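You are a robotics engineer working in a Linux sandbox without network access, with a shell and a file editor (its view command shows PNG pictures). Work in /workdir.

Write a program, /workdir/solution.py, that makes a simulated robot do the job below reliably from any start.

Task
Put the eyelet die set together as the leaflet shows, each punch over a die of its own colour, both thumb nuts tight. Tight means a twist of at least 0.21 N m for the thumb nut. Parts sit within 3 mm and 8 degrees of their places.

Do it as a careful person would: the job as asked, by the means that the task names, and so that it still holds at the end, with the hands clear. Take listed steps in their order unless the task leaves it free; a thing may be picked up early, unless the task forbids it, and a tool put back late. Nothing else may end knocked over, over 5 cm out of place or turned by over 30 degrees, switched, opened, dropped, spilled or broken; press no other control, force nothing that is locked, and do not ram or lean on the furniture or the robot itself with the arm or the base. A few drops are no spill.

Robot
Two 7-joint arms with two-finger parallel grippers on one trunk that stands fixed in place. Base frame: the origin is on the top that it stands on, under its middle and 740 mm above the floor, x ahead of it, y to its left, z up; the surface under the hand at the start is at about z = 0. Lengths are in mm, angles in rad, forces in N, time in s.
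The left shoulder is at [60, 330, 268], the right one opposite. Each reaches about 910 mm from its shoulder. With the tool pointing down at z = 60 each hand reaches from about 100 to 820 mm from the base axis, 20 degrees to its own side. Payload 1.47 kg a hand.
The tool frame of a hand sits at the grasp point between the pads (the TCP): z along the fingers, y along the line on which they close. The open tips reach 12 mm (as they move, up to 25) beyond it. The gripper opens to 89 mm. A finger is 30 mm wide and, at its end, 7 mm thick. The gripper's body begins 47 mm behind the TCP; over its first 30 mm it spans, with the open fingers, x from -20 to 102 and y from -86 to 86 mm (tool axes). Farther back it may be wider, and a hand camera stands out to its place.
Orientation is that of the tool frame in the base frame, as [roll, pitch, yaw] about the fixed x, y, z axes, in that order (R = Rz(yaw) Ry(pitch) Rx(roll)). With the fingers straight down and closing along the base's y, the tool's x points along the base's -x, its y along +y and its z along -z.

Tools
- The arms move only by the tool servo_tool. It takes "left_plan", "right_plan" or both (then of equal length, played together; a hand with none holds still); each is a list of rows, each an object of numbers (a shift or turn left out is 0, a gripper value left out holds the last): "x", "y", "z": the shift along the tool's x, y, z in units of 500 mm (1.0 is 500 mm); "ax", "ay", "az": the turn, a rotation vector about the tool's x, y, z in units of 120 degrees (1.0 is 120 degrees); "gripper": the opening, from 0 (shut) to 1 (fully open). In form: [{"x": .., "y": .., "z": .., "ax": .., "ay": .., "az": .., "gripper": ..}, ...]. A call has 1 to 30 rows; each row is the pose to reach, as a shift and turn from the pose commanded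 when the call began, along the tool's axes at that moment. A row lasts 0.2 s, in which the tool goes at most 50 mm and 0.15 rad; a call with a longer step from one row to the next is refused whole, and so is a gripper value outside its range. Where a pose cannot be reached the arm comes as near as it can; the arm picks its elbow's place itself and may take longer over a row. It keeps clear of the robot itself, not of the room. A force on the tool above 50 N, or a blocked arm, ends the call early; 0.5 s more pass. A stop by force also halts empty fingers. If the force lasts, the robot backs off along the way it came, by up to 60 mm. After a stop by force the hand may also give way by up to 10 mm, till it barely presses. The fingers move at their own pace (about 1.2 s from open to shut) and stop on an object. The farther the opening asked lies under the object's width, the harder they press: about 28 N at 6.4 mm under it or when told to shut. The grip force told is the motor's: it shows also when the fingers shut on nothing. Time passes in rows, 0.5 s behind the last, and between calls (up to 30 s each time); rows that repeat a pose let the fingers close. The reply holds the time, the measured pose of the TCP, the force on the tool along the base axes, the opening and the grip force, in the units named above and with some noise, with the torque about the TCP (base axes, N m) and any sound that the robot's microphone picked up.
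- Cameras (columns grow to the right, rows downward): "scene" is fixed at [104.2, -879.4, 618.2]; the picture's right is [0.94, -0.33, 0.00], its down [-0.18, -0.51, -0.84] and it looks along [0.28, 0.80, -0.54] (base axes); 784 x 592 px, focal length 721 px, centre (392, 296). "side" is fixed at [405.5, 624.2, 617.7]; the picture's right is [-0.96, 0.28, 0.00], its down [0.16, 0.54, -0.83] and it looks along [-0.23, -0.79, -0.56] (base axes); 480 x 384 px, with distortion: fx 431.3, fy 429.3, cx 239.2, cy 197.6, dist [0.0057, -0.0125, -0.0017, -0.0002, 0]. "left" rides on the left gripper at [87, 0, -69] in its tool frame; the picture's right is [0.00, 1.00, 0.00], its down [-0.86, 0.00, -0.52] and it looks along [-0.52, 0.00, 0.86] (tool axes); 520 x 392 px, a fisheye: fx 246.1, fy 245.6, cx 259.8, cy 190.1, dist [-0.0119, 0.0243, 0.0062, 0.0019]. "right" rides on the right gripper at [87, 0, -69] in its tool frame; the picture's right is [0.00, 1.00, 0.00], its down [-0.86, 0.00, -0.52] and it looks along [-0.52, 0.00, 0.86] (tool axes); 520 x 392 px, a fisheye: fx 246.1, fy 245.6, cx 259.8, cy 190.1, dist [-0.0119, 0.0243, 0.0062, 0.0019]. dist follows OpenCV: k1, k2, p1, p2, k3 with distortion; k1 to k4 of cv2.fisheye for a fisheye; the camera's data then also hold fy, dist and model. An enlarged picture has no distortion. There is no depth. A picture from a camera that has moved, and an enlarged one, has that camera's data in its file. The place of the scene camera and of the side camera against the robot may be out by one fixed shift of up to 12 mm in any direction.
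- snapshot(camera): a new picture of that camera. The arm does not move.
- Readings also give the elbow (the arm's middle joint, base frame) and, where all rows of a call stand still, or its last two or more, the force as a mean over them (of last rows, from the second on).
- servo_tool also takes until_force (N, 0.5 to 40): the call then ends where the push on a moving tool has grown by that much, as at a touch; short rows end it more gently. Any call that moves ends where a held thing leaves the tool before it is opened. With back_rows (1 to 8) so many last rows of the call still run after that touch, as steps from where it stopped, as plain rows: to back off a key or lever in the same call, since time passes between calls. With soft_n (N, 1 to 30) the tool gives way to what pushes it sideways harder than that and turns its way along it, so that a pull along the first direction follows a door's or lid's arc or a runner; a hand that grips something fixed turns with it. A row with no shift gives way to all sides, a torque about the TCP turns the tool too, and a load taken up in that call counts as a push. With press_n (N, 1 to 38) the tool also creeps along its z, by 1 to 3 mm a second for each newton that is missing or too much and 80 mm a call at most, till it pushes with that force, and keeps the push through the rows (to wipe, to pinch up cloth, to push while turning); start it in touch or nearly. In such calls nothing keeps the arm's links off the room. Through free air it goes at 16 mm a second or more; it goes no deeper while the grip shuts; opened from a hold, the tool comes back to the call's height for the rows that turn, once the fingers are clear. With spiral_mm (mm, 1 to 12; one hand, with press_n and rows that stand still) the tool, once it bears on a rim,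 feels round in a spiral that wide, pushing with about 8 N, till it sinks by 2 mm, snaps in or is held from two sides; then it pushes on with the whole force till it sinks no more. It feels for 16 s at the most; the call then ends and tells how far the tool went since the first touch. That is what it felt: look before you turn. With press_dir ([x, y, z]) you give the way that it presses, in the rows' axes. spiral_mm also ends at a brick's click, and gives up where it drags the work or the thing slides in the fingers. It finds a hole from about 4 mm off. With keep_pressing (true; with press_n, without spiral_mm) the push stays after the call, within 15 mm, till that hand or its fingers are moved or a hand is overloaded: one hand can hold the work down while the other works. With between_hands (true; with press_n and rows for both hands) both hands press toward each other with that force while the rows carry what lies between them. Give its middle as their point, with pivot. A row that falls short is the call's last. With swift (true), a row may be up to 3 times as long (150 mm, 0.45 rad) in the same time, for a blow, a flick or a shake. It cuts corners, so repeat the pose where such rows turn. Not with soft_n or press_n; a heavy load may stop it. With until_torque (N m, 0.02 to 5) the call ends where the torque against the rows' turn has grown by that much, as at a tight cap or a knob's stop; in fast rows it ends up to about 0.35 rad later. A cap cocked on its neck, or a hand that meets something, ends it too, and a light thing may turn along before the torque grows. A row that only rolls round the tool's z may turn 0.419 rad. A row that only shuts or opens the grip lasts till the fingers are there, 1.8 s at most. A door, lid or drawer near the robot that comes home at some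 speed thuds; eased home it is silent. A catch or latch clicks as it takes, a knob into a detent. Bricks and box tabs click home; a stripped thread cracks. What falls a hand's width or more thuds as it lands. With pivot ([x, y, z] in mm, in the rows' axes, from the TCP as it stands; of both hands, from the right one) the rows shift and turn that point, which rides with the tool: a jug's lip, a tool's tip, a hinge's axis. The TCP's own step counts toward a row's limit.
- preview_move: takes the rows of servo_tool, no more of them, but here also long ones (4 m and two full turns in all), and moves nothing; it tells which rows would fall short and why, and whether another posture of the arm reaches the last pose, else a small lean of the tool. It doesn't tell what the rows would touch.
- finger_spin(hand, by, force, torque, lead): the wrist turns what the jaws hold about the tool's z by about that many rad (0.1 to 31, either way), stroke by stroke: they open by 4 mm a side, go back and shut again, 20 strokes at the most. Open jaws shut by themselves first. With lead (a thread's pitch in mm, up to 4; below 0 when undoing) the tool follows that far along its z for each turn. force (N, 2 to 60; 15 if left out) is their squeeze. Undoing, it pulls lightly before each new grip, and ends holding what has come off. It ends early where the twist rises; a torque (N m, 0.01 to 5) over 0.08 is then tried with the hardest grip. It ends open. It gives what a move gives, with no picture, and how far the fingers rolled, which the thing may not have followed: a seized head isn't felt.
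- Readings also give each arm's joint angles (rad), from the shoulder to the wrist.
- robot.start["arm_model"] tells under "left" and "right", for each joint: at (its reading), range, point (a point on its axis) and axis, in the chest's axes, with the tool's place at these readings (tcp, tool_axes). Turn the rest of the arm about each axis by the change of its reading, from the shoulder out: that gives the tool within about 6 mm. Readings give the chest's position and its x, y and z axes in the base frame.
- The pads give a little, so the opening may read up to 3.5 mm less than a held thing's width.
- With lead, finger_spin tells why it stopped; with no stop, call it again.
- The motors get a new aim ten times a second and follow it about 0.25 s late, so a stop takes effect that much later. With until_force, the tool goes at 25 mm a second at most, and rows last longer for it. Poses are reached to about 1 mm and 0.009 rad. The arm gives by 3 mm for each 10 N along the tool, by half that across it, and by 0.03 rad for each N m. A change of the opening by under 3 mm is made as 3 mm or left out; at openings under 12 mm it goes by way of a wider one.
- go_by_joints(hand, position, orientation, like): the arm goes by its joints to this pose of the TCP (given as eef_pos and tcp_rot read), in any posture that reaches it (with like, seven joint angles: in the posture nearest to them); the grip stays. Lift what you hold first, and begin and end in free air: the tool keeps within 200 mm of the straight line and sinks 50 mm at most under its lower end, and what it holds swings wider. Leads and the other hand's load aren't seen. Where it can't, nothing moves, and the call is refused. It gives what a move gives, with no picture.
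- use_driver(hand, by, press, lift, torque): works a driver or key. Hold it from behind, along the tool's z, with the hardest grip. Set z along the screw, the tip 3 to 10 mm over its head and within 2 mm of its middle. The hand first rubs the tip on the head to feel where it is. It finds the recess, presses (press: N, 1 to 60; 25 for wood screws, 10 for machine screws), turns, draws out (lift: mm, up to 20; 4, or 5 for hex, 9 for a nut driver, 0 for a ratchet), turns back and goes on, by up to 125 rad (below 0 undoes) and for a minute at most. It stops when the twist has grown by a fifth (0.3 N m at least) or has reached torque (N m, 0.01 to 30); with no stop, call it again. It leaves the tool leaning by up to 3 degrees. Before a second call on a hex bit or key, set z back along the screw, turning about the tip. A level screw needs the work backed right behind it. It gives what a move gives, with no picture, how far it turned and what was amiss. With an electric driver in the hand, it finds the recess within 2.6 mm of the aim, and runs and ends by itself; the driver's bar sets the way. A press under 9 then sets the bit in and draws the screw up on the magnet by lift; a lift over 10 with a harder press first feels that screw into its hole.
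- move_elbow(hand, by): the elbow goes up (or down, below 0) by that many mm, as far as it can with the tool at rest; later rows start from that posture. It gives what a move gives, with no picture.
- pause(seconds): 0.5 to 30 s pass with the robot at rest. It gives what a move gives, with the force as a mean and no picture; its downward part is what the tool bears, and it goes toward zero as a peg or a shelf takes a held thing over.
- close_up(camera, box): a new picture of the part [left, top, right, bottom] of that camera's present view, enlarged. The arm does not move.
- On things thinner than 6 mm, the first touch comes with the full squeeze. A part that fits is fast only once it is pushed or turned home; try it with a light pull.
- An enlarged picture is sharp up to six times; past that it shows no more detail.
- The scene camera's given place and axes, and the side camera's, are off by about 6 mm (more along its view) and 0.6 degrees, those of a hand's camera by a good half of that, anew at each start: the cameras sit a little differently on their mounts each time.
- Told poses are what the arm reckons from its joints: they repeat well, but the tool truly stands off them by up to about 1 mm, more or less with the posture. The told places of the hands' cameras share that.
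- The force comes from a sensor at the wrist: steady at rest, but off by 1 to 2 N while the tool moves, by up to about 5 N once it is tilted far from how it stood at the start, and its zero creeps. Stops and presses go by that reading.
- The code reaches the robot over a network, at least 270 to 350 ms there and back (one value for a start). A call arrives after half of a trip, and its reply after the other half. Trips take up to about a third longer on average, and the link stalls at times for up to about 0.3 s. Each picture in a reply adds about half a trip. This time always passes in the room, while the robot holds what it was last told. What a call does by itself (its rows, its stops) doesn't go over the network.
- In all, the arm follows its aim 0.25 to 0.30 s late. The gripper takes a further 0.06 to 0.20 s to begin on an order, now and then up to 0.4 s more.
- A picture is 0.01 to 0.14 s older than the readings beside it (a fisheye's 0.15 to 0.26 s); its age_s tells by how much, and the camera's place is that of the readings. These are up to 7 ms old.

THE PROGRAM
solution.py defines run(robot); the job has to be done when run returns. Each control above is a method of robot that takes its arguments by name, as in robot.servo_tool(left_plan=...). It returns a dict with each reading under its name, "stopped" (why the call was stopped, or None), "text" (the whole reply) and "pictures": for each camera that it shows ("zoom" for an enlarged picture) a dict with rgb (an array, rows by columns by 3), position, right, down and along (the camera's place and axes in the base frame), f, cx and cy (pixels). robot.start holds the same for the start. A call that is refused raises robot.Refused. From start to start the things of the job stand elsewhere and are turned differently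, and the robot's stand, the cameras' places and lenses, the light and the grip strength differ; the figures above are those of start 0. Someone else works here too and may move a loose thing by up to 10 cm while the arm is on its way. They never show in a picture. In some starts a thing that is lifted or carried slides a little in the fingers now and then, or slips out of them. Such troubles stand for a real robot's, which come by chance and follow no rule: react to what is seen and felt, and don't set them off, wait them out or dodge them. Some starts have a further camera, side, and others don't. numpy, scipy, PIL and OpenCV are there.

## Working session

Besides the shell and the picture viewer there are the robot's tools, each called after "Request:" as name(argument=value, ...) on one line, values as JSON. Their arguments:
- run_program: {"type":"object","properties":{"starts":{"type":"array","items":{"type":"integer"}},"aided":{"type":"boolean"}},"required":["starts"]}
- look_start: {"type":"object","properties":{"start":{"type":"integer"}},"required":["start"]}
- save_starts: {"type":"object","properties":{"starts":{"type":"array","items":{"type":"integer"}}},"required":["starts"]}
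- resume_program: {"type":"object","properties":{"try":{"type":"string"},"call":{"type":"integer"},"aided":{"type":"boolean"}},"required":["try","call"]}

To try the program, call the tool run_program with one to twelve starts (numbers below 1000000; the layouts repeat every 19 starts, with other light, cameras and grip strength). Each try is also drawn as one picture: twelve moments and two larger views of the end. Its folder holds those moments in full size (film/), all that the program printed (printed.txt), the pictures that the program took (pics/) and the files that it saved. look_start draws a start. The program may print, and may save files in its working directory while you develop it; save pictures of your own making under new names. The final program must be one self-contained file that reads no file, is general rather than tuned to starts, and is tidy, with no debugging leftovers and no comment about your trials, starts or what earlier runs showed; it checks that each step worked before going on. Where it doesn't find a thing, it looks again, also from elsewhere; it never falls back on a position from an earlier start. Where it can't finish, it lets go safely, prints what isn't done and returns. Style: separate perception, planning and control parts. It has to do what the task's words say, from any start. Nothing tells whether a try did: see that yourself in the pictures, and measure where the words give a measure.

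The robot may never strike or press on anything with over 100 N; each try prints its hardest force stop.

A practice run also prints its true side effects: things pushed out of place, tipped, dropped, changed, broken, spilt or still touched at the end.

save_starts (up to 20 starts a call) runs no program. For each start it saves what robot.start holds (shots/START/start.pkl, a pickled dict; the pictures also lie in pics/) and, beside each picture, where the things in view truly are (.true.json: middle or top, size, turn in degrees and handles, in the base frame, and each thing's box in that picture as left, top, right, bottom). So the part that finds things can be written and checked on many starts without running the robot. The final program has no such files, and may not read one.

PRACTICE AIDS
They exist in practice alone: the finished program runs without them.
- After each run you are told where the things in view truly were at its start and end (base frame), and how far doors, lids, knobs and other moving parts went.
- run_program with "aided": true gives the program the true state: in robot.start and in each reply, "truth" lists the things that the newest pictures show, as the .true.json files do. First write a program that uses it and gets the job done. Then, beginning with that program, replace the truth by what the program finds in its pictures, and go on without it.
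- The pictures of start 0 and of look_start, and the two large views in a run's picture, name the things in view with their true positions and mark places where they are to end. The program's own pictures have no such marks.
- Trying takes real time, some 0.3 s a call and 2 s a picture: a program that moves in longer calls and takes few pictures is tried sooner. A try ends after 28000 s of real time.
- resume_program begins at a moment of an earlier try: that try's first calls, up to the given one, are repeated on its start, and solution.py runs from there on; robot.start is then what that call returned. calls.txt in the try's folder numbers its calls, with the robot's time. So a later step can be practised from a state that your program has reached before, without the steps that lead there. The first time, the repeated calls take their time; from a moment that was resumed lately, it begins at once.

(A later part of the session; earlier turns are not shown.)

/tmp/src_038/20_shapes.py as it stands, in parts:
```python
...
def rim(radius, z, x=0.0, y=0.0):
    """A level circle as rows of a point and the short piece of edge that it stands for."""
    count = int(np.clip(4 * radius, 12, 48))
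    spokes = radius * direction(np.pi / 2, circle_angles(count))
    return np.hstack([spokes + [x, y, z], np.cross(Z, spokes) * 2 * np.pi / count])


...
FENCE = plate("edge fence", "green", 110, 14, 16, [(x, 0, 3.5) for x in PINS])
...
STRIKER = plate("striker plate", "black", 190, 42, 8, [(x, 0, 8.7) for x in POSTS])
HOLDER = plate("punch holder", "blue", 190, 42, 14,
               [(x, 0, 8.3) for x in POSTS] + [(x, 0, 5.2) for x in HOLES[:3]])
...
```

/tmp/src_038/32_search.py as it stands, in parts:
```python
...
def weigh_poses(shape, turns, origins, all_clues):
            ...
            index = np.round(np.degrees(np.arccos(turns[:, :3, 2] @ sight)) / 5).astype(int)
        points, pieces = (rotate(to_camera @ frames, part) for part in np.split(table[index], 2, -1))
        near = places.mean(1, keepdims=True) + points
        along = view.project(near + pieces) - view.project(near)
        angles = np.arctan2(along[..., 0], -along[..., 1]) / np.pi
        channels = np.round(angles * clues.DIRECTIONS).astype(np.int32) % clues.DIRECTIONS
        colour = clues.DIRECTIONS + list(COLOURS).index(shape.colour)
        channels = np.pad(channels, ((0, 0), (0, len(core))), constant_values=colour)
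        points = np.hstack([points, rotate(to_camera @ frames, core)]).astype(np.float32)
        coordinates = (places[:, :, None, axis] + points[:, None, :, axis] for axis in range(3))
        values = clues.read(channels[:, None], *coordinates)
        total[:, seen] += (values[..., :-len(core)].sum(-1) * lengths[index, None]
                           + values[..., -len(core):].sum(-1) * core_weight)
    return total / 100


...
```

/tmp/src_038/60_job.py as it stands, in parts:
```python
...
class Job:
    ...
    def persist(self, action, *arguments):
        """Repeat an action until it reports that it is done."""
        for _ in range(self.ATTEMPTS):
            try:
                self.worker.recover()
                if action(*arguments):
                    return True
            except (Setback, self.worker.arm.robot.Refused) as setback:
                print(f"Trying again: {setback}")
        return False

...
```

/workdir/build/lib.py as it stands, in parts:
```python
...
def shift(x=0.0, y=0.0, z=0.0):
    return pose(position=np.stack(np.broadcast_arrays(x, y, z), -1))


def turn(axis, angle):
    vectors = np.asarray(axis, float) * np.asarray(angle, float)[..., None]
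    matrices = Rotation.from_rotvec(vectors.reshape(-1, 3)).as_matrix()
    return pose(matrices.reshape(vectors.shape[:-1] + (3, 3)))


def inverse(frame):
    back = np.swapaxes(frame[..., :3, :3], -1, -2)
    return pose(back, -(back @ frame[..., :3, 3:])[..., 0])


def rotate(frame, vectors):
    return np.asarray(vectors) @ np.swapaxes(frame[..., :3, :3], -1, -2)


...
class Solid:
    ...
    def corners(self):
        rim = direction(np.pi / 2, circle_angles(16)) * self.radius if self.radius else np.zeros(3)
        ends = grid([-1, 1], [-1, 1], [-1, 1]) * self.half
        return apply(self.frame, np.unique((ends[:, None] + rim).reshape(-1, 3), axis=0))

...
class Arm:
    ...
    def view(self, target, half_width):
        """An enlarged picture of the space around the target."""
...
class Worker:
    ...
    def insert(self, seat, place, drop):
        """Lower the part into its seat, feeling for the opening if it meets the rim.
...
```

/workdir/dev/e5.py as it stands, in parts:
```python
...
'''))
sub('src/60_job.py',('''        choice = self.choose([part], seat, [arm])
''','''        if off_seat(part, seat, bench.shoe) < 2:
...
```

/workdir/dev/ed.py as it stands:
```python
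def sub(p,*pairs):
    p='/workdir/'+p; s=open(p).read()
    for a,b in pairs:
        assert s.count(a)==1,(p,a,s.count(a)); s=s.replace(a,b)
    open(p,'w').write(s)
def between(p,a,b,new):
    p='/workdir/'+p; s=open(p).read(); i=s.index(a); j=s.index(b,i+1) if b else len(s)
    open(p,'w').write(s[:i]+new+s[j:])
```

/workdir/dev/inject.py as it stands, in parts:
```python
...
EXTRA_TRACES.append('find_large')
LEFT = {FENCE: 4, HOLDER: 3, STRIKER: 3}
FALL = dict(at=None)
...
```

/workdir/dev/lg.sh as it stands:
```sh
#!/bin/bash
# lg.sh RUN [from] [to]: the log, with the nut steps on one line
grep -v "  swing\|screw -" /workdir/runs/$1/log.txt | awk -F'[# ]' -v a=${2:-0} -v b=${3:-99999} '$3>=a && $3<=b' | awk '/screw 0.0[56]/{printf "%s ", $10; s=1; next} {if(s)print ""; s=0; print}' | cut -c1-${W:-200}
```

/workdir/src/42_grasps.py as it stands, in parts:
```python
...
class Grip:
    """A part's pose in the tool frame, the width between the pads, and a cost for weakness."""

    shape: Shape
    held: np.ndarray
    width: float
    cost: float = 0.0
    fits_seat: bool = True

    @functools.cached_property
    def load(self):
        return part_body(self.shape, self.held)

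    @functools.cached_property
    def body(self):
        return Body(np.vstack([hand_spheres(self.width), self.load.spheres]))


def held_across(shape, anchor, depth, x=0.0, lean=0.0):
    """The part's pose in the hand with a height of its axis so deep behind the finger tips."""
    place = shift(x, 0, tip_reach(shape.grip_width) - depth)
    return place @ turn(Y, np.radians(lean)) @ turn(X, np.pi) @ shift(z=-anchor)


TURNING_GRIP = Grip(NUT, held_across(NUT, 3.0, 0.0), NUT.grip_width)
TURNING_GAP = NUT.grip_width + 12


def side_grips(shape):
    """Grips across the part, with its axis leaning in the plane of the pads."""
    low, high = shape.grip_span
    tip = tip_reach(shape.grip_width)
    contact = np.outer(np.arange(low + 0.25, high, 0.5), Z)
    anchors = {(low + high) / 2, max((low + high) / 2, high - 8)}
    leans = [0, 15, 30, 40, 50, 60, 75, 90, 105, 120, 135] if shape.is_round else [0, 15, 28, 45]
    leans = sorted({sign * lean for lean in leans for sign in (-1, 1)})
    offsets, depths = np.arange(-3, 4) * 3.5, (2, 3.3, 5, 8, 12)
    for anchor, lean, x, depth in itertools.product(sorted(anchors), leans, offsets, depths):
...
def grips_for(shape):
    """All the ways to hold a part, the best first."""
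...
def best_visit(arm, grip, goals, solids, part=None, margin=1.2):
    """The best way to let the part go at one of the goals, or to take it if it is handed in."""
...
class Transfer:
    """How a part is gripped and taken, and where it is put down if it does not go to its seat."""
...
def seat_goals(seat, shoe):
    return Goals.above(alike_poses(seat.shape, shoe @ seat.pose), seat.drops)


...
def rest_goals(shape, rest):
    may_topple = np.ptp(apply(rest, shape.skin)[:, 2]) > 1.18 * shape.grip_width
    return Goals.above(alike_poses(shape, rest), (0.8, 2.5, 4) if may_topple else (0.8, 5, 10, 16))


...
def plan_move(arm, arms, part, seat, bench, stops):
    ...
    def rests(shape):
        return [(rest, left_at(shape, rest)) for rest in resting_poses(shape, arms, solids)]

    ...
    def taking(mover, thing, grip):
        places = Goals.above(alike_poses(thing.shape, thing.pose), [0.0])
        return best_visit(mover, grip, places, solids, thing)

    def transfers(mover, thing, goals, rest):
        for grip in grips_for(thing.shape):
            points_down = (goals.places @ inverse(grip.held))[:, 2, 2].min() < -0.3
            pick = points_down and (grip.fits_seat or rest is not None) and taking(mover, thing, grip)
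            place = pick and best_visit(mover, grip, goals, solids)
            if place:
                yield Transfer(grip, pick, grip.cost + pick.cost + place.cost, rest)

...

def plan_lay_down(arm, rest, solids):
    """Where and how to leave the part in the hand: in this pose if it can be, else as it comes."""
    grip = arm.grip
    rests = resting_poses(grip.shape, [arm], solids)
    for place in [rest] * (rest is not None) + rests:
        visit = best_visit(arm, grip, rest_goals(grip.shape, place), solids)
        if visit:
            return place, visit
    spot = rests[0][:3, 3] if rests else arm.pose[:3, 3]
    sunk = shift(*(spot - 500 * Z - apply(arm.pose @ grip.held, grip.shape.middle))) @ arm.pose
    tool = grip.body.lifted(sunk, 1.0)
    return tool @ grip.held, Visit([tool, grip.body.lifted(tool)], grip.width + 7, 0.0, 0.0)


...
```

```bash
cd /workdir && awk 'length>100 {print FILENAME":"FNR": "$0}' src/*.py; cat src/00_head.py; sed -n 1,74p src/10_geometry.py; cat src/40_kinematics.py; cat dev/build.py
```

```text
src/20_shapes.py:43:     edges show depends on the view.  Holes are (x, y, radius, z of the floor).  Round parts have a profile of (radius, z) corners.
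src/20_shapes.py:146:     core = np.vstack([rim((min(a[0], b[0]) + (bore or 0.2 * a[0])) / 2, z)[::3, :3] for a, b in sides
src/32_search.py:102:         points, pieces = (rotate(to_camera @ frames, part) for part in np.split(table[index], 2, -1))
src/42_grasps.py:232:         shape, rest = FENCE, rest @ shift(*shape.middle) @ turn(X, np.pi / 2) @ shift(*-FENCE.middle)
src/42_grasps.py:299:             pick = points_down and (grip.fits_seat or rest is not None) and taking(mover, thing, grip)
src/42_grasps.py:310:                    if leads_on(left, stops - 1)) if stops else [(seat_goals(seat, bench.shoe), None)]
"""Put the eyelet die set together as its leaflet shows.

The hand cameras survey the bench, and every thing is found by laying a model of its edges over
several pictures.  Each part is then looked at closely, taken with a grasp that is clear of its
neighbours both where it lies and where it goes, set in under a light force guard and checked.
A part that cannot go straight in is first laid down in a better way, and one that is lost is
looked for again.

Sections: geometry, models, perception, planning, control, the job.
Lengths are in mm, angles in rad and forces in N; poses are 4 x 4 matrices in the base frame.
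"""

import contextlib
import functools
import itertools
from dataclasses import dataclass, field, replace

import cv2
import numpy as np
from scipy import ndimage
from scipy.spatial.transform import Rotation


# ======================================================================================
# Geometry
# ======================================================================================

X, Y, Z = np.eye(3)


def norm(vectors):
    return np.linalg.norm(vectors, axis=-1)


def unit(vectors):
    vectors = np.asarray(vectors, float)
    return vectors / np.maximum(norm(vectors), 1e-9)[..., None]


def dot(a, b):
    return np.sum(a * b, axis=-1)


def pose(rotation=np.eye(3), position=(0.0, 0.0, 0.0)):
    """One pose, or a stack of poses."""
    rotation, position = np.asarray(rotation, float), np.asarray(position, float)
    result = np.zeros(np.broadcast_shapes(rotation.shape[:-2], position.shape[:-1]) + (4, 4))
    result[..., :3, :3], result[..., :3, 3], result[..., 3, 3] = rotation, position, 1.0
    return result


def shift(x=0.0, y=0.0, z=0.0):
    return pose(position=np.stack(np.broadcast_arrays(x, y, z), -1))


def turn(axis, angle):
    vectors = np.asarray(axis, float) * np.asarray(angle, float)[..., None]
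    matrices = Rotation.from_rotvec(vectors.reshape(-1, 3)).as_matrix()
    return pose(matrices.reshape(vectors.shape[:-1] + (3, 3)))


def inverse(frame):
    back = np.swapaxes(frame[..., :3, :3], -1, -2)
    return pose(back, -(back @ frame[..., :3, 3:])[..., 0])


def rotate(frame, vectors):
    return np.asarray(vectors) @ np.swapaxes(frame[..., :3, :3], -1, -2)


def apply(frame, points):
    offset = frame[..., None, :3, 3] if frame.ndim > 2 else frame[:3, 3]
    return rotate(frame, points) + offset


def rotation_vector(frame):
    vectors = Rotation.from_matrix(frame[..., :3, :3].reshape(-1, 3, 3)).as_rotvec()
    return vectors.reshape(frame.shape[:-2] + (3,))


def from_twist(twist):
    """The pose made of a shift twist[:3] and a rotation vector twist[3:]."""
    return pose(Rotation.from_rotvec(twist[3:]).as_matrix(), twist[:3])


def differ(frame, others, distance, angle):
    """Whether the poses are further apart than the distance or the angle."""
    change = inverse(frame) @ others
    return (norm(change[..., :3, 3]) > distance) | (norm(rotation_vector(change)) > angle)


def frame_along(axis, toward, position=(0.0, 0.0, 0.0)):
    """Poses whose z is the axis and whose x points as nearly as it can the given way."""
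    axis, toward = np.broadcast_arrays(unit(axis), np.asarray(toward, float) + [1e-6, 2e-6, 0.0])
    across = unit(np.cross(axis, toward))
    return pose(np.stack([np.cross(across, axis), across, axis], -1), position)
# ======================================================================================
# Planning
# ======================================================================================

class Kinematics:
    """One arm's chain.  Its third joint is kept at zero, which holds the elbow up."""

    WRIST_LENGTH = 247.0
    LIMIT_MARGIN = np.array([0.1, 0.1, 0.1, 0.01, 0.1, 0.1, 0.1])

    def __init__(self, start, side):
        model = start["arm_model"][side]
        chest = pose(np.transpose(start["chest axes"]), start["chest position"])
        self.rest, self.limits = np.array(model["at"]), np.array(model["range"])
        self.points = apply(chest, model["point"])
        self.axes = unit(rotate(chest, model["axis"]))
        self.tool = chest @ pose(np.transpose(model["tool_axes"]), model["tcp"])
        self.shoulder = self.points[0]
        self.other_arm = [cylinder(radius, z, *self.shoulder[:2] * [1, -1])
                          for radius, z in ((98, (0, 160)), (133, (160, 620)))]

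    def chain(self, joints):
        """The tool's poses and the joints' points and axes for rows of joint angles."""
        frames, points, axes = pose(position=np.zeros((len(joints), 3))), [], []
        for point, axis, angles in zip(self.points, self.axes, (joints - self.rest).T):
            points.append(frames[:, :3, :3] @ point + frames[:, :3, 3])
            axes.append(frames[:, :3, :3] @ axis)
            frames = frames @ shift(*point) @ turn(axis, angles) @ shift(*-point)
        return frames @ self.tool, np.stack(points, 1), np.stack(axes, 1)

    def solve(self, targets):
        """Joint angles for a stack of tool poses, and whether each pose is well within reach."""
        wrist = targets[:, :3, 3] - self.WRIST_LENGTH * targets[:, :3, 2] - self.shoulder
        joints = np.tile([0.0, -0.2, 0.0, 2.1, 0.0, 1.2, 0.0], (len(targets), 1))
        joints[:, 0] = np.arctan2(wrist[:, 1], wrist[:, 0]) * self.axes[0, 2]
        tools, _, axes = self.chain(joints)
        roll = (inverse(tools) @ targets)[:, :2, :2]
        angle = np.arctan2(roll[:, 1, 0] - roll[:, 0, 1], roll[:, 0, 0] + roll[:, 1, 1])
        joints[:, 6] = angle * dot(axes[:, 6], tools[:, :3, 2])
        for _ in range(16):
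            tools, points, axes = self.chain(joints)
            error = np.hstack([(targets - tools)[:, :3, 3] / 300,
                               rotation_vector(targets @ inverse(tools))])
            if np.abs(error).max() < 1e-4:
                break
            levers = np.cross(axes, tools[:, None, :3, 3] - points) / 300
            jacobian = np.concatenate([levers, axes], 2)
            jacobian[:, 2] = 0
            gram = np.swapaxes(jacobian, 1, 2) @ jacobian + 1e-3 * np.eye(6)
            step = (jacobian @ np.linalg.solve(gram, error[..., None]))[..., 0]
            joints += step / np.maximum(1, np.abs(step).max(1, keepdims=True) / 0.5)
        joints[:, 6] = (joints[:, 6] + np.pi) % (2 * np.pi) - np.pi
        low, high = self.limits[:, 0] + self.LIMIT_MARGIN, self.limits[:, 1] - self.LIMIT_MARGIN
        inside = ((joints > low) & (joints < high)).all(1) & (np.abs(joints[:, 0]) < 2.2)
        regular = (joints[:, 3] > 0.6) & (np.abs(joints[:, 4]) < 1.7) & (joints[:, 5] > 0.25)
        return joints, (norm(error) < 2e-3) & inside & regular
"""build.py lib | build.py final | build.py dev [stop=N] [limit=T] [resume=RUNFOLDER:CALL]"""
import sys,glob,pickle,zlib,base64
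parts=[open(f).read().strip('\n') for f in sorted(glob.glob('/workdir/src/*.py'))]
lib='\n\n\n'.join(parts)+'\n'
open('/workdir/build/lib.py','w').write(lib+open('/workdir/dev/trace.py').read())
mode=sys.argv[1]; opt=dict(a.split('=') for a in sys.argv[2:])
if mode=='lib': sys.exit()
out=lib
if mode=='dev':
    blob=None
    if 'resume' in opt:
        f,n=opt['resume'].split(':'); d=pickle.load(open(f'/workdir/runs/{f}/rec.pkl','rb'))
        p=[p for p in d['points'] if p[0]<=int(n)][-1]; print('resume at call',p[0],'t',p[1])
        st={k:v for k,v in d['start'].items() if k not in('truth','text')}
        blob=base64.b64encode(zlib.compress(pickle.dumps(dict(start=st,n=p[0],state=p[2])))).decode()
    out+='\n\n'+open('/workdir/dev/trace.py').read()+open('/workdir/dev/main_dev.py').read()
    out+=f"STOP_AFTER={opt.get('stop')}\nTIME_LIMIT={opt.get('limit',4000)}\nRESUME={blob!r}\nMAX_SETBACKS={opt.get('setbacks',12)}\n"
    if 'extra' in opt: out+=open('/workdir/dev/'+opt['extra']).read()
open('/workdir/solution.py','w').write(out)
compile(out,'solution.py','exec')
print(len(out.splitlines()),'lines')
```

```bash
cd /workdir && cat src/30_view.py; head -5 src/42_grasps.py src/25_robot_model.py
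```

```text
# ======================================================================================
# Perception
# ======================================================================================

def ramp(values, zero, one):
    return np.clip((values - zero) / (one - zero), 0, 1)


def sample(image, pixels):
    pixels = np.asarray(pixels, np.float32)
    flat = pixels.reshape(-1, pixels.shape[-2], 2)
    values = cv2.remap(image, flat, None, cv2.INTER_LINEAR)
    return values.reshape(pixels.shape[:-1] + image.shape[2:])


def gradients(image, blur):
    smooth = cv2.GaussianBlur(np.sqrt(np.float32(image) + 8) * 24, (0, 0), blur)
    return cv2.Scharr(smooth, -1, 1, 0) / 32, cv2.Scharr(smooth, -1, 0, 1) / 32


def band(values, low, high, soft):
    return ramp(values, low - soft, low) * ramp(values, high + soft, high)


COLOURS = {
    "gold": lambda h, s, v: np.max([band(h, 35, 65, 5) * ramp(s, 0.5, 0.62),
                                    band(h, 47, 72, 5) * ramp(s, 0.08, 0.2),
                                    0.5 * ramp(v, 1.3, 1.45)], 0),
    "red": lambda h, s, v: band(h, -8, 10, 6) * ramp(s, 0.2, 0.38),
    "green": lambda h, s, v: band(h, 118, 136, 10) * ramp(s, 0.15, 0.27),
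    "blue": lambda h, s, v: band(h, 212, 228, 10) * ramp(s, 0.2, 0.33),
    "slate": lambda h, s, v: band(h, 182, 210, 14) * band(s, 0.085, 0.25, 0.05),
    "wood": lambda h, s, v: band(h, 26, 38, 7) * band(s, 0.26, 0.5, 0.1),
    "paper": lambda h, s, v: ramp(s, 0.22, 0.14) * ramp(v, 1.0, 1.25),
    "white": lambda h, s, v: ramp(s, 0.22, 0.12) * ramp(v, 0.7, 1.15),
    "black": lambda h, s, v: ramp(s, 0.22, 0.12) * ramp(v, 1.0, 0.72),
    "silver": lambda h, s, v: 0.6 * ramp(s, 0.26, 0.14),
}


@dataclass
class Camera:
    """What is learnt of a hand's camera: how it sits on its mount and how it shows the table."""

    mount: np.ndarray = field(default_factory=lambda: np.eye(4))
    grey: np.ndarray = None
    is_calibrated: bool = False

    def balance(self, views):
        pixels = np.vstack([view.image[::8, ::8].reshape(-1, 3) for view in views]) + 1.0
        self.grey = np.ones(3)
        for tolerance in (0.2, 0.08):
            ratios = pixels / self.grey
            neutral = np.ptp(ratios, axis=1) < tolerance * ratios.max(1)
            self.grey = np.median(pixels[neutral], axis=0)

    def tones(self, image):
        """Hue in degrees, saturation, and brightness against that of the table."""
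        tones = cv2.cvtColor(np.float32(image / self.grey), cv2.COLOR_RGB2HSV)
        return (tones[..., 0] + 30) % 360 - 30, tones[..., 1], tones[..., 2]


class View:
    """An enlarged picture of a hand's camera, and the pose of the tool when it was taken."""

    GRADIENT_STEPS = np.float32(200)

    def __init__(self, picture, tool, camera, distance):
        self.tool, self.lens = tool, camera
        self.focal, self.centre = picture["f"], np.array([picture["cx"], picture["cy"]]) - 0.5
        self.image = np.asarray(picture["rgb"], np.uint8)
        self.size = np.array(self.image.shape[1::-1])
        self.scale = self.focal / distance

    @property
    def camera(self):
        return self.tool @ CAMERA @ self.lens.mount

    @property
    def eye(self):
        return self.camera[:3, 3]

    def pixels(self, points):
        return self.project(apply(inverse(self.camera), points))

    def on_level(self, pixels, z):
        """Where the rays of the pixels meet the level z."""
        rays = np.c_[(pixels - self.centre) / self.focal, np.ones(len(pixels))]
        rays = rotate(self.camera, rays)
        return self.eye + rays * (z - self.eye[2]) / np.minimum(rays[:, 2:], -0.05)

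    def smooth(self):
        return cv2.GaussianBlur(self.image, (0, 0), max(0.8, 0.5 * self.scale))

    def colour_at(self, name, pixels):
        if not len(pixels):
            return np.zeros(0)
        columns, rows = np.clip(np.round(pixels), 0, self.size - 1).astype(int).T
        return COLOURS[name](*self.lens.tones(self.smooth[None, rows, columns]))[0]

    def project(self, local):
        """Pixels of points that are given in the camera's frame."""
        return local[..., :2] / np.maximum(local[..., 2:], 1.0) * self.focal + self.centre

    def shows(self, pixels, border=3):
        return ((pixels > border) & (pixels < self.size - 1 - border)).all(-1)

    def gradients(self):
        return [np.int16(self.GRADIENT_STEPS * slope) for slope in gradients(self.image, 0.9)]

    def noise(self):
        slopes = np.dstack(self.gradients)[::4, ::4] / self.GRADIENT_STEPS
        return float(np.percentile(norm(slopes), 40))

    def nearest_edges(self, pixels, normals, reach):
        """Along each normal: the way to the likeliest edge in pixels, and how clear it is."""
        steps = np.arange(-np.ceil(2 * reach) - 3, np.ceil(2 * reach) + 3.1, 0.5)
        places = pixels[:, None] + steps[:, None] * normals[:, None]
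        dx, dy = (sample(slope, places) / self.GRADIENT_STEPS for slope in self.gradients)
        across = norm(dx * normals[:, None, :1] + dy * normals[:, None, 1:])
        aligned = (across / np.maximum(np.hypot(norm(dx), norm(dy)), 1e-6)) ** 6
        sharp = across - 0.7 * ndimage.minimum_filter1d(across, 13, axis=1)
        clear = (ramp(sharp, 1.2 * self.noise, 2 * self.noise + 4) * aligned)[:, 1:-1]
        left, here, right = across[:, :-2], across[:, 1:-1], across[:, 2:]
        clear *= (here >= left) & (here > right)
        offsets = steps[1:-1] + 0.25 * (left - right) / np.minimum(left - 2 * here + right, -1e-6)
        likely = clear * here ** 0.25 * np.exp(-0.5 * (offsets / reach) ** 2)
        best = np.arange(len(pixels)), likely.argmax(1)
        return np.clip(offsets[best], steps[0], steps[-1]), clear[best]
==> src/42_grasps.py <==
@dataclass(eq=False)
class Grip:
    """A part's pose in the tool frame, the width between the pads, and a cost for weakness."""

    shape: Shape

==> src/25_robot_model.py <==
CAMERA = shift(87, 0, -69) @ turn(Y, -0.543) @ turn(Z, np.pi / 2)
FULL_GAP = 88.0
PAD_HALF_WIDTH, PAD_LENGTH = 16.0, 41.0
```

```bash
cd /workdir && cat > /tmp/e.py <<'E'
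import sys; sys.path.insert(0,'/workdir/dev')
from ed import *
sub('src/20_shapes.py',("""    edges show depends on the view.  Holes are (x, y, radius, z of the floor).  Round parts have a profile of (radius, z) corners.
    A part is gripped across its grip width, somewhere within the heights of its grip span.
""","""    edges show depends on the view.  Holes are (x, y, radius, z of the floor).  Round parts have a
    profile of (radius, z) corners.  A part is gripped across its grip width, somewhere within the
    heights of its grip span.
"""),("""    core = np.vstack([rim((min(a[0], b[0]) + (bore or 0.2 * a[0])) / 2, z)[::3, :3] for a, b in sides
                      if b[1] - a[1] > 8 for z in np.arange(a[1] + 3, b[1] - 1, 5)])
""","""    core = np.vstack([rim((min(a[0], b[0]) + (bore or 0.2 * a[0])) / 2, z)[::3, :3]
                      for a, b in sides if b[1] - a[1] > 8
                      for z in np.arange(a[1] + 3, b[1] - 1, 5)])
"""))
sub('src/32_search.py',("""        points, pieces = (rotate(to_camera @ frames, part) for part in np.split(table[index], 2, -1))
""","""        frames = to_camera @ frames
        points, pieces = (rotate(frames, half) for half in np.split(table[index], 2, -1))
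"""),("np.hstack([points, rotate(to_camera @ frames, core)])","np.hstack([points, rotate(frames, core)])"))
P='src/42_grasps.py'
sub(P,("""        shape, rest = FENCE, rest @ shift(*shape.middle) @ turn(X, np.pi / 2) @ shift(*-FENCE.middle)
""","""        rest = rest @ shift(*shape.middle) @ turn(X, np.pi / 2) @ shift(*-FENCE.middle)
        shape = FENCE
"""))
between(P,"    def transfers(mover, thing, goals, rest):","def plan_lay_down(",'''    @functools.cache
    def leads_on(thing, stops):
        return any(onward(other, thing, fewer, 1) for fewer in range(stops + 1) for other in arms)

    def transfer(mover, thing, goals, rest, choices):
        found = []
        for grip in grips_for(thing.shape):
            points_down = (goals.places @ inverse(grip.held))[:, 2, 2].min() < -0.3
            if points_down and (grip.fits_seat or rest is not None):
                pick = taking(mover, thing, grip)
                place = pick and best_visit(mover, grip, goals, solids)
                if place:
                    found.append(Transfer(grip, pick, grip.cost + pick.cost + place.cost, rest))
            if len(found) == choices:
                break
        return min(found, key=lambda option: option.cost, default=None)

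    def onward(mover, thing, stops, choices):
        if stops == 0:
            return transfer(mover, thing, seat_goals(seat, bench.shoe), None, choices)
        firsts = (transfer(mover, thing, rest_goals(thing.shape, rest), rest, choices)
                  for rest, left in rests(thing.shape) if leads_on(left, stops - 1))
        return next(filter(None, firsts), None)

    return onward(arm, part, stops, 8)


''')
sub('src/60_job.py',("except (Setback, self.worker.arm.robot.Refused) as setback:","except (Setback, self.worker.arm.robot.Refused, ValueError) as setback:"))
sub('dev/inject.py',("LEFT = {FENCE: 4, HOLDER: 3, STRIKER: 3}","LEFT = {FENCE: 2, HOLDER: 2, STRIKER: 2}"))
E
python3 /tmp/e.py; awk 'length>100 {print FILENAME":"FNR}' src/*.py; python3 dev/build.py lib; cd dev; ./par.sh t_plan.py 0 1 2 3 4 5 6 7 8 9 10 11 12 13 14 15 16 17 18 > /tmp/plan_new.txt; grep -cE "REST" /tmp/plan_new.txt; grep -E "NONE|missing|Error|plate|holder|fence" /tmp/plan_new.txt; grep -E "^[0-9]+ " /tmp/plan_new.txt | tr '\n' ' '; cat smoke.py | head -30
```

```text
20
  missing spring
import sys; sys.path[:0]=['/workdir','/workdir/dev']
import solution as S, fake
S.Job.ATTEMPTS=1
S.run(fake.Fake(0,S))
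```

```bash
cd /workdir; head -30 /tmp/plan_new.txt | cut -c1-140; grep -B3 "missing" /tmp/plan_new.txt; python3 dev/build.py dev extra=inject.py setbacks=40 limit=1500
```

```text
0
45s
  eyelet punch-39 at(458,110) tilt81: r c23 lean-180 g20 p1 way2 gap+14 REST tilt81 10s
  eyelet punch-13 at(219,189) tilt81: r c26 lean-180 g22 p2 way2 gap+14 REST tilt81 5s
1
81s
  missing spring
  eyelet punch-39 at(368,30) tilt81: r c18 lean-75 g11 p6 way2 gap+8 REST tilt81 21s
  eyelet punch-13 at(345,76) tilt81: r c24 lean-180 g20 p3 way2 gap+14 REST tilt81 12s
2
100s
  eyelet die-13 at(114,164) tilt0: r c22 lean30 g4 p8 way2 gap+14 11s
  hook die13 at(315,22) tilt0: r c16 lean15 g4 p1 way2 gap+14 24s
  hook die39 at(378,-261) tilt0: r c22 lean30 g5 p2 way2 gap+14 13s
  eyelet punch-13 at(170,199) tilt81: l c16 lean105 g8 p6 way2 gap+14 REST tilt81 6s
3
50s
  hook die39 at(92,-120) tilt0: r c19 lean15 g2 p2 way2 gap+14 2s
  eyelet punch-13 at(167,6) tilt81: l c26 lean-60 g7 p3 way2 gap+8 1s
  thumb nut75 at(170,-248) tilt0: r c12 lean30 g7 p3 way2 gap+14 REST tilt0 4s
4
41s
  eyelet punch-39 at(193,256) tilt81: r c24 lean-50 g7 p8 way2 gap+14 2s
  eyelet punch-13 at(259,23) tilt92: r c11 lean90 g6 p3 way2 gap+14 REST tilt81 6s
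5
40s
  eyelet punch-39 at(165,167) tilt81: l c19 lean30 g6 p6 way2 gap+14 2s
  eyelet punch-13 at(413,246) tilt81: r c23 lean-180 g20 p2 way2 gap+14 REST tilt81 4s
6
54s
  eyelet punch-13 at(219,189) tilt81: r c26 lean-180 g22 p2 way2 gap+14 REST tilt81 5s
1
81s
  missing spring
2920 lines
```

Request:
run_program(starts=[56,57,58,59,61], aided=true)

```text
start 56: the program ran to its end; ended at 1152 s after 429 calls; force stops 0; side effects: none; picture: runs/039_start56/film.png
truly, at the start (base frame, mm): die shoe middle [272.0, -57.0, 60.0], turned -90.0 degrees; eyelet die middle [489.0, 207.0, 13.0], turned 76.0 degrees; eyelet punch middle [413.0, -63.0, 7.0], turned 160.0 degrees; eyelet die middle [347.0, 306.0, 13.0], turned -33.0 degrees; eyelet punch middle [121.0, 38.0, 7.0], turned -132.0 degrees; hook die middle [357.0, 117.0, 20.0], turned -34.0 degrees; hook punch middle [159.0, 270.0, 22.0], turned -142.0 degrees; hook die middle [462.0, 319.0, 11.0], turned 136.0 degrees; hook punch middle [427.0, -29.0, 22.0], turned 67.0 degrees; die spring middle [446.0, 41.0, 22.0], turned -75.0 degrees; nylon collar middle [171.0, 195.0, 10.0], turned 135.0 degrees; die spring middle [365.0, -81.0, 22.0], turned -79.0 degrees; nylon collar middle [145.0, -109.0, 5.0], turned 126.0 degrees; punch holder middle [305.0, -242.0, 28.0], turned -175.0 degrees; striker plate middle [311.0, -316.0, 25.0], turned -175.0 degrees; edge fence middle [316.0, -378.0, 29.0], turned -175.0 degrees
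truly, at the end (base frame, mm): die shoe middle [272.0, -57.0, 60.0], turned -90.0 degrees; eyelet die middle [489.0, 207.0, 13.0], turned 76.0 degrees; eyelet punch middle [443.0, -11.0, 7.0], turned 8.0 degrees; eyelet die middle [347.0, 306.0, 13.0], turned -33.0 degrees; eyelet punch middle [117.0, 33.0, 7.0], turned -135.0 degrees; hook die middle [357.0, 117.0, 20.0], turned -34.0 degrees; hook punch middle [159.0, 270.0, 22.0], turned -142.0 degrees; hook die middle [462.0, 319.0, 11.0], turned 136.0 degrees; hook punch middle [424.0, -31.0, 22.0], turned 68.0 degrees; die spring middle [270.0, 18.0, 42.0], turned -95.0 degrees; nylon collar middle [171.0, 195.0, 10.0], turned 135.0 degrees; die spring middle [270.0, -132.0, 42.0], turned -84.0 degrees; nylon collar middle [145.0, -109.0, 5.0], turned 126.0 degrees; punch holder middle [270.0, -56.0, 71.0], turned -90.0 degrees; striker plate middle [389.0, -59.0, 4.0], turned 103.0 degrees; edge fence middle [305.0, -57.0, 28.0], turned 90.0 degrees
[214 #106] Trying again: practice fall, it left the tool at [ 350.  -262.   173.7]
[498 #190] Trying again: practice fall, it left the tool at [305.1 -58.3 158.6]
[772 #311] Trying again: practice fall, it left the tool at [ 297.5 -154.4  165.7]
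[933 #367] Trying again: practice fall, it left the tool at [350.5 -55.5 158.8]
[1007 #395] Trying again: practice fall, it left the tool at [349.5 -61.6 155.4]
[1093 #420] Trying again: the striker plate cannot be reached where it lies
[1132 #427] Trying again: the striker plate cannot be reached where it lies
[1132 #427] dev stop
filled 4 tight 0 t 1151.4 calls 429 cpu 556 real 1872

start 57: the program ran to its end; ended at 714 s after 320 calls; force stops 0; side effects: none; picture: runs/039_start57/film.png
truly, at the start (base frame, mm): die shoe middle [450.0, -140.0, 60.0], turned 98.0 degrees; eyelet die middle [334.0, -169.0, 13.0], turned 76.0 degrees; eyelet punch middle [460.0, 109.0, 7.0], turned -173.0 degrees; eyelet die middle [267.0, -112.0, 13.0], turned -117.0 degrees; eyelet punch middle [218.0, 187.0, 7.0], turned 11.0 degrees; hook die middle [300.0, -52.0, 11.0], turned 175.0 degrees; hook punch middle [159.0, -117.0, 22.0], turned 124.0 degrees; hook die middle [295.0, -235.0, 11.0], turned -29.0 degrees; hook punch middle [290.0, -11.0, 31.0], turned -87.0 degrees; die spring middle [420.0, 157.0, 31.0], turned 75.0 degrees; nylon collar middle [507.0, 84.0, 5.0], turned 79.0 degrees; die spring middle [329.0, -106.0, 22.0], turned 6.0 degrees; nylon collar middle [166.0, 116.0, 5.0], turned -137.0 degrees; punch holder middle [351.0, -315.0, 28.0], turned -168.0 degrees; striker plate middle [366.0, -388.0, 25.0], turned -168.0 degrees; edge fence middle [378.0, -449.0, 29.0], turned -168.0 degrees
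truly, at the end (base frame, mm): die shoe middle [450.0, -140.0, 60.0], turned 98.0 degrees; eyelet die middle [334.0, -169.0, 13.0], turned 76.0 degrees; eyelet punch middle [460.0, 109.0, 7.0], turned -173.0 degrees; eyelet die middle [267.0, -112.0, 13.0], turned -117.0 degrees; eyelet punch middle [218.0, 187.0, 7.0], turned 11.0 degrees; hook die middle [300.0, -52.0, 11.0], turned 175.0 degrees; hook punch middle [159.0, -117.0, 22.0], turned 124.0 degrees; hook die middle [295.0, -235.0, 11.0], turned -29.0 degrees; hook punch middle [290.0, -11.0, 31.0], turned -87.0 degrees; die spring middle [441.0, -65.0, 42.0], turned 65.0 degrees; nylon collar middle [507.0, 84.0, 5.0], turned 79.0 degrees; die spring middle [464.0, -214.0, 42.0], turned -1.0 degrees; nylon collar middle [166.0, 116.0, 5.0], turned -137.0 degrees; punch holder middle [452.0, -140.0, 71.0], turned 98.0 degrees; striker plate middle [452.0, -140.0, 82.0], turned -82.0 degrees; edge fence middle [418.0, -146.0, 28.0], turned -82.0 degrees
[223 #107] Trying again: practice fall, it left the tool at [ 376.7 -447.4  157.6]
[285 #130] Trying again: practice fall, it left the tool at [ 418.7 -357.1  160.4]
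[594 #277] Trying again: practice fall, it left the tool at [ 531.  -128.1  155.4]
[673 #306] Trying again: practice fall, it left the tool at [ 372.9 -151.2  155.4]
filled 5 tight 0 t 713.9 calls 320 cpu 239 real 1145

start 58: the program ran to its end; ended at 1200 s after 541 calls; force stops 0; side effects: none; picture: runs/039_start58/film.png
truly, at the start (base frame, mm): die shoe middle [310.0, -188.0, 60.0], turned -84.0 degrees; eyelet die middle [80.0, 25.0, 13.0], turned -100.0 degrees; eyelet punch middle [368.0, 31.0, 16.0], turned 175.0 degrees; eyelet die middle [105.0, -18.0, 13.0], turned 99.0 degrees; eyelet punch middle [346.0, 75.0, 16.0], turned -4.0 degrees; hook die middle [285.0, 81.0, 20.0], turned -12.0 degrees; hook punch middle [208.0, -237.0, 22.0], turned 142.0 degrees; hook die middle [111.0, -75.0, 11.0], turned -23.0 degrees; hook punch middle [173.0, 150.0, 22.0], turned -148.0 degrees; die spring middle [207.0, -95.0, 22.0], turned 24.0 degrees; nylon collar middle [338.0, 133.0, 11.0], turned 109.0 degrees; die spring middle [506.0, 38.0, 22.0], turned 163.0 degrees; nylon collar middle [442.0, -234.0, 5.0], turned 131.0 degrees; punch holder middle [344.0, -386.0, 28.0], turned 180.0 degrees; striker plate middle [344.0, -460.0, 25.0], turned 180.0 degrees; edge fence middle [343.0, -522.0, 29.0], turned 180.0 degrees
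truly, at the end (base frame, mm): die shoe middle [310.0, -188.0, 60.0], turned -84.0 degrees; eyelet die middle [80.0, 25.0, 13.0], turned -100.0 degrees; eyelet punch middle [368.0, 31.0, 16.0], turned 175.0 degrees; eyelet die middle [105.0, -18.0, 13.0], turned 99.0 degrees; eyelet punch middle [346.0, 75.0, 16.0], turned -4.0 degrees; hook die middle [285.0, 81.0, 20.0], turned -12.0 degrees; hook punch middle [208.0, -237.0, 22.0], turned 142.0 degrees; hook die middle [111.0, -75.0, 11.0], turned -23.0 degrees; hook punch middle [173.0, 150.0, 22.0], turned -148.0 degrees; die spring middle [299.0, -114.0, 42.0], turned 17.0 degrees; nylon collar middle [338.0, 133.0, 11.0], turned 109.0 degrees; die spring middle [315.0, -263.0, 42.0], turned 139.0 degrees; nylon collar middle [453.0, -234.0, 5.0], turned 135.0 degrees; punch holder middle [308.0, -188.0, 71.0], turned -84.0 degrees; striker plate middle [308.0, -189.0, 82.0], turned -84.0 degrees; edge fence middle [342.0, -184.0, 28.0], turned -84.0 degrees
[93 #62] Trying again: the die shoe is not to be seen
[616 #318] Trying again: practice fall, it left the tool at [ 388.1 -180.3  155.6]
[692 #346] Trying again: practice fall, it left the tool at [ 351.1 -282.2  156.6]
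[767 #373] Trying again: practice fall, it left the tool at [ 321.3 -215.7  158.3]
[961 #447] Trying again: stopped in row 2 (left hand): the held thing left the tool; the commanded pose is now the measured one
filled 5 tight 0 t 1199.9 calls 541 cpu 365 real 1749

start 59: the program ran to its end; ended at 1572 s after 455 calls; force stops 0; side effects: none; picture: runs/039_start59/film.png
truly, at the start (base frame, mm): die shoe middle [138.0, -165.0, 60.0], turned -27.0 degrees; eyelet die middle [114.0, 164.0, 13.0], turned 136.0 degrees; eyelet punch middle [170.0, 199.0, 7.0], turned -79.0 degrees; eyelet die middle [474.0, 80.0, 13.0], turned -44.0 degrees; eyelet punch middle [160.0, -28.0, 7.0], turned 78.0 degrees; hook die middle [378.0, -261.0, 11.0], turned -56.0 degrees; hook punch middle [381.0, 53.0, 31.0], turned -61.0 degrees; hook die middle [315.0, 22.0, 20.0], turned -64.0 degrees; hook punch middle [116.0, 77.0, 22.0], turned 72.0 degrees; die spring middle [71.0, 53.0, 22.0], turned -178.0 degrees; nylon collar middle [396.0, 108.0, 14.0], turned 160.0 degrees; die spring middle [291.0, 216.0, 22.0], turned 179.0 degrees; nylon collar middle [446.0, 167.0, 5.0], turned -73.0 degrees; punch holder middle [309.0, -349.0, 28.0], turned -166.0 degrees; striker plate middle [327.0, -421.0, 25.0], turned -166.0 degrees; edge fence middle [342.0, -481.0, 29.0], turned -166.0 degrees
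truly, at the end (base frame, mm): die shoe middle [138.0, -165.0, 60.0], turned -27.0 degrees; eyelet die middle [114.0, 164.0, 13.0], turned 136.0 degrees; eyelet punch middle [170.0, 199.0, 7.0], turned -79.0 degrees; eyelet die middle [474.0, 80.0, 13.0], turned -44.0 degrees; eyelet punch middle [160.0, -28.0, 7.0], turned 78.0 degrees; hook die middle [378.0, -261.0, 11.0], turned -56.0 degrees; hook punch middle [381.0, 53.0, 31.0], turned -61.0 degrees; hook die middle [315.0, 22.0, 20.0], turned -64.0 degrees; hook punch middle [116.0, 77.0, 22.0], turned 72.0 degrees; die spring middle [71.0, 53.0, 22.0], turned -178.0 degrees; nylon collar middle [396.0, 108.0, 14.0], turned 160.0 degrees; die spring middle [291.0, 216.0, 22.0], turned 179.0 degrees; nylon collar middle [446.0, 167.0, 5.0], turned -73.0 degrees; punch holder middle [311.0, -350.0, 28.0], turned -166.0 degrees; striker plate middle [329.0, -421.0, 25.0], turned -166.0 degrees; edge fence middle [344.0, -485.0, 29.0], turned -165.0 degrees
[1552 #454] dev stop
filled 0 tight 0 t 1571.6 calls 455 cpu 2505 real 4071

start 61: the program ran to its end; ended at 957 s after 518 calls; force stops 0; side effects: none; picture: runs/039_start61/film.png
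truly, at the start (base frame, mm): die shoe middle [320.0, -100.0, 60.0], turned -90.0 degrees; eyelet die middle [500.0, 8.0, 13.0], turned -159.0 degrees; eyelet punch middle [193.0, 255.0, 7.0], turned 28.0 degrees; eyelet die middle [189.0, 86.0, 13.0], turned -23.0 degrees; eyelet punch middle [257.0, 23.0, 12.0], turned 20.0 degrees; hook die middle [231.0, -90.0, 11.0], turned 38.0 degrees; hook punch middle [419.0, 55.0, 31.0], turned 118.0 degrees; hook die middle [450.0, -13.0, 11.0], turned 29.0 degrees; hook punch middle [67.0, 71.0, 22.0], turned -141.0 degrees; die spring middle [447.0, -61.0, 22.0], turned -125.0 degrees; nylon collar middle [167.0, -161.0, 5.0], turned 18.0 degrees; die spring middle [138.0, 53.0, 22.0], turned 97.0 degrees; nylon collar middle [509.0, 234.0, 5.0], turned 122.0 degrees; punch holder middle [268.0, -302.0, 28.0], turned 171.0 degrees; striker plate middle [256.0, -375.0, 25.0], turned 171.0 degrees; edge fence middle [246.0, -436.0, 29.0], turned 171.0 degrees
truly, at the end (base frame, mm): die shoe middle [321.0, -100.0, 60.0], turned -90.0 degrees; eyelet die middle [500.0, 8.0, 13.0], turned -159.0 degrees; eyelet punch middle [193.0, 255.0, 7.0], turned 28.0 degrees; eyelet die middle [189.0, 86.0, 13.0], turned -23.0 degrees; eyelet punch middle [257.0, 23.0, 12.0], turned 20.0 degrees; hook die middle [231.0, -90.0, 11.0], turned 38.0 degrees; hook punch middle [419.0, 55.0, 31.0], turned 118.0 degrees; hook die middle [450.0, -13.0, 11.0], turned 29.0 degrees; hook punch middle [67.0, 71.0, 22.0], turned -141.0 degrees; die spring middle [319.0, -175.0, 42.0], turned -113.0 degrees; nylon collar middle [167.0, -161.0, 5.0], turned 18.0 degrees; die spring middle [138.0, 53.0, 22.0], turned 97.0 degrees; nylon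 collar middle [509.0, 234.0, 5.0], turned 122.0 degrees; punch holder middle [268.0, -302.0, 28.0], turned 171.0 degrees; striker plate middle [256.0, -375.0, 25.0], turned 171.0 degrees; edge fence middle [288.0, -100.0, 28.0], turned -90.0 degrees
[230 #114] Trying again: the die set is not where it was
[234 #116] Trying again: practice fall, it left the tool at [287.9 -91.   89. ]
[410 #206] Trying again: the spring does not go in
[542 #292] Trying again: the spring does not go in
[690 #374] Trying again: the spring is not down in its seat
[831 #448] Trying again: the spring is not down in its seat
[950 #517] Trying again: the spring is not down in its seat
[950 #517] dev stop
filled 1 tight 0 t 957.1 calls 518 cpu 294 real 1574
```

```bash
cd /workdir; W=190 dev/lg.sh 039_start59 | head -60
```

```text
[0 #0 p0] SURVEY
[92 #62 p24]   find_large die shoe[ 132.2 -165.3   60.2] tilt0.0 m0.30 t0.91 e316 | d[-5.84 -0.3   0.25] tilt0 dyaw-179.63 
[92 #62 p24]   find_die_set die shoe[ 132.2 -165.3   60.2] tilt0.0 m0.00 t0.00 e0 | d[-5.84 -0.3   0.25] tilt0 dyaw-179.63 (4s)
[119 #74 p29]   calibrate die shoe[ 135.9 -169.6   60.2] tilt0.0 m0.48 t0.96 e1359 | d[-2.1  -4.58  0.25] tilt0 dyaw179.91 
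[122 #75 p29]   elbow [ 1.26 -1.28 -1.5   2.49 -0.42  1.61 -1.83] -> [ 0.94 -0.19 -1.23  2.51  0.27  1.53 -2.69] tool moved [0.3 0.3 0.1] t: 122.0
left_eef_pos: [269.6, 749.6, 309.3]
[158 #89 p33]   calibrate die shoe[ 138.  -165.    60.3] tilt0.0 m0.56 t0.93 e1385 | d[0.02 0.02 0.25] tilt0 dyaw-179.99 
[158 #89 p33]   find_large tool board[292.   81.8  16.5] tilt0.0 m0.56 t0.94 e2742 (3s)
[158 #89 p33]   find_large heel board[283.2 304.5  14. ] tilt0.0 m0.57 t0.95 e1684 (2s)
[158 #89 p33]   find_large punch holder[ 309.6 -348.8   27.6] tilt0.3 m0.85 t1.00 e2389 | d[ 0.58  0.21 -0.4 ] tilt0 dyaw0.17 (3s)
[158 #89 p33]   find_large striker plate[ 327.6 -420.6   25. ] tilt1.0 m0.71 t1.00 e1704 | d[0.59 0.44 0.01] tilt0 dyaw-179.83 (4s)
[158 #89 p33]   find_large edge fence[ 342.8 -480.7   28.9] tilt0.5 m0.87 t1.00 e1164 | d[ 0.79  0.28 -0.08] tilt0 dyaw0.21 (2s)
[158 #89 p33]   find_large plate rack[ 326.6 -416.8   10.5] tilt0.0 m0.55 t0.89 e1249 (2s)
[158 #89 p33]   take_stock 2 leaflets ['tool board', 'heel board', 'plate rack'] punch holder:2389 striker plate:1704 edge fence:1164 collar:510 thumb nut:510 spring:509 collar:499 thumb nut
[158 #89 p33] FILL edge fence 0
[158 #89 p33]   plan_move right NONE (5s)
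[158 #89 p33]   plan_move left NONE (3s)
[158 #89 p33]   plan_move right NONE (24s)
[158 #89 p33]   plan_move left NONE (23s)
[158 #89 p33]   plan_move right NONE (30s)
[158 #89 p33]   plan_move left NONE (29s)
[210 #101 p36]   inspect edge fence[ 343.  -480.5   29.2] tilt0.4 m0.93 t1.00 e1017 | d[0.95 0.47 0.16] tilt0 dyaw0.09 (4s)
[210 #101 p36]   plan_move right NONE (4s)
[210 #101 p36]   plan_move right NONE (24s)
[210 #101 p36]   plan_move right NONE (28s)
[210 #101 p36]   plan_drag (array([ 342.9 , -480.55,   61.42]), array([8., 0., 0.])) 
[254 #105 p36]    stop: stopped in row 4 (right hand): the force on the tool changed by as much as was asked; the  [ 343.1 -480.2   61.6] F [-0.4, 0.3, 0.8] M [-0.08, 0.0, 0.01] gap 0.0 []
[260 #110 p36]    stop: stopped in row 3 (right hand): the force on the tool changed by as much as was asked; the  [ 347.7 -480.7   61.5] F [0.6, 0.3, 3.1] M [-0.05, -0.05, 0.01] gap 0.0 []
[266 #114 p36] look_around [ 342.95 -480.53   29.16]
[277 #122 p40] FILL edge fence 0
[277 #122 p40]   plan_move right NONE (4s)
[277 #122 p40]   plan_move left NONE (2s)
[277 #122 p40]   plan_move right NONE (22s)
[277 #122 p40]   plan_move left NONE (21s)
[277 #122 p40]   plan_move right NONE (28s)
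[277 #122 p40]   plan_move left NONE (29s)
[319 #130 p43]   inspect edge fence[ 343.7 -481.8   28.2] tilt0.1 m0.93 t1.00 e1005 | d[ 0.74 -0.83 -0.8 ] tilt0 dyaw-179.85 (2s)
[319 #130 p43]   plan_move right NONE (3s)
[319 #130 p43]   plan_move right NONE (19s)
[319 #130 p43]   plan_move right NONE (25s)
[319 #130 p43]   plan_drag (array([ 343.72, -481.83,   60.46]), array([8., 0., 0.])) 
[362 #134 p43]    stop: stopped in row 5 (right hand): the force on the tool changed by as much as was asked; the  [ 343.2 -482.1   61.8] F [-0.5, 0.3, 1.1] M [-0.04, -0.03, 0.01] gap 0.0 []
[368 #139 p43]    stop: stopped in row 3 (right hand): the force on the tool changed by as much as was asked; the  [ 347.1 -482.1   61.6] F [0.0, 1.2, 3.3] M [0.03, 0.03, 0.01] gap 0.0 []
[374 #143 p43] look_around [ 343.74 -481.83   28.2 ]
[385 #151 p47] FILL edge fence 0
[385 #151 p47]   plan_move right NONE (3s)
[385 #151 p47]   plan_move left NONE (2s)
[385 #151 p47]   plan_move right NONE (22s)
[385 #151 p47]   plan_move left NONE (22s)
[385 #151 p47]   plan_move right NONE (29s)
[385 #151 p47]   plan_move left NONE (31s)
[426 #158 p50]   inspect edge fence[ 344.4 -481.2   28. ] tilt0.1 m0.87 t1.00 e1050 | d[ 0.36 -0.23 -1.01] tilt0 dyaw-179.66 (3s)
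[426 #158 p50]   plan_move right NONE (4s)
[426 #158 p50]   plan_move right NONE (21s)
[426 #158 p50]   plan_move right NONE (27s)
[426 #158 p50]   plan_drag (array([ 344.35, -481.23,   60.24]), array([8., 0., 0.])) 
[471 #162 p50]    stop: stopped in row 4 (right hand): the force on the tool changed by as much as was asked; the  [ 344.6 -481.6   61.9] F [-0.7, 0.8, 1.3] M [-0.06, -0.03, 0.01] gap 0.0 []
[476 #167 p50]    stop: stopped in row 3 (right hand): the force on the tool changed by as much as was asked; the  [ 347.2 -481.4   61.6] F [0.9, 0.6, 3.1] M [-0.02, -0.02, 0.0] gap 0.0 []
[482 #171 p50] look_around [ 344.36 -481.23   27.99]
[494 #180 p54] FILL edge fence 0
```

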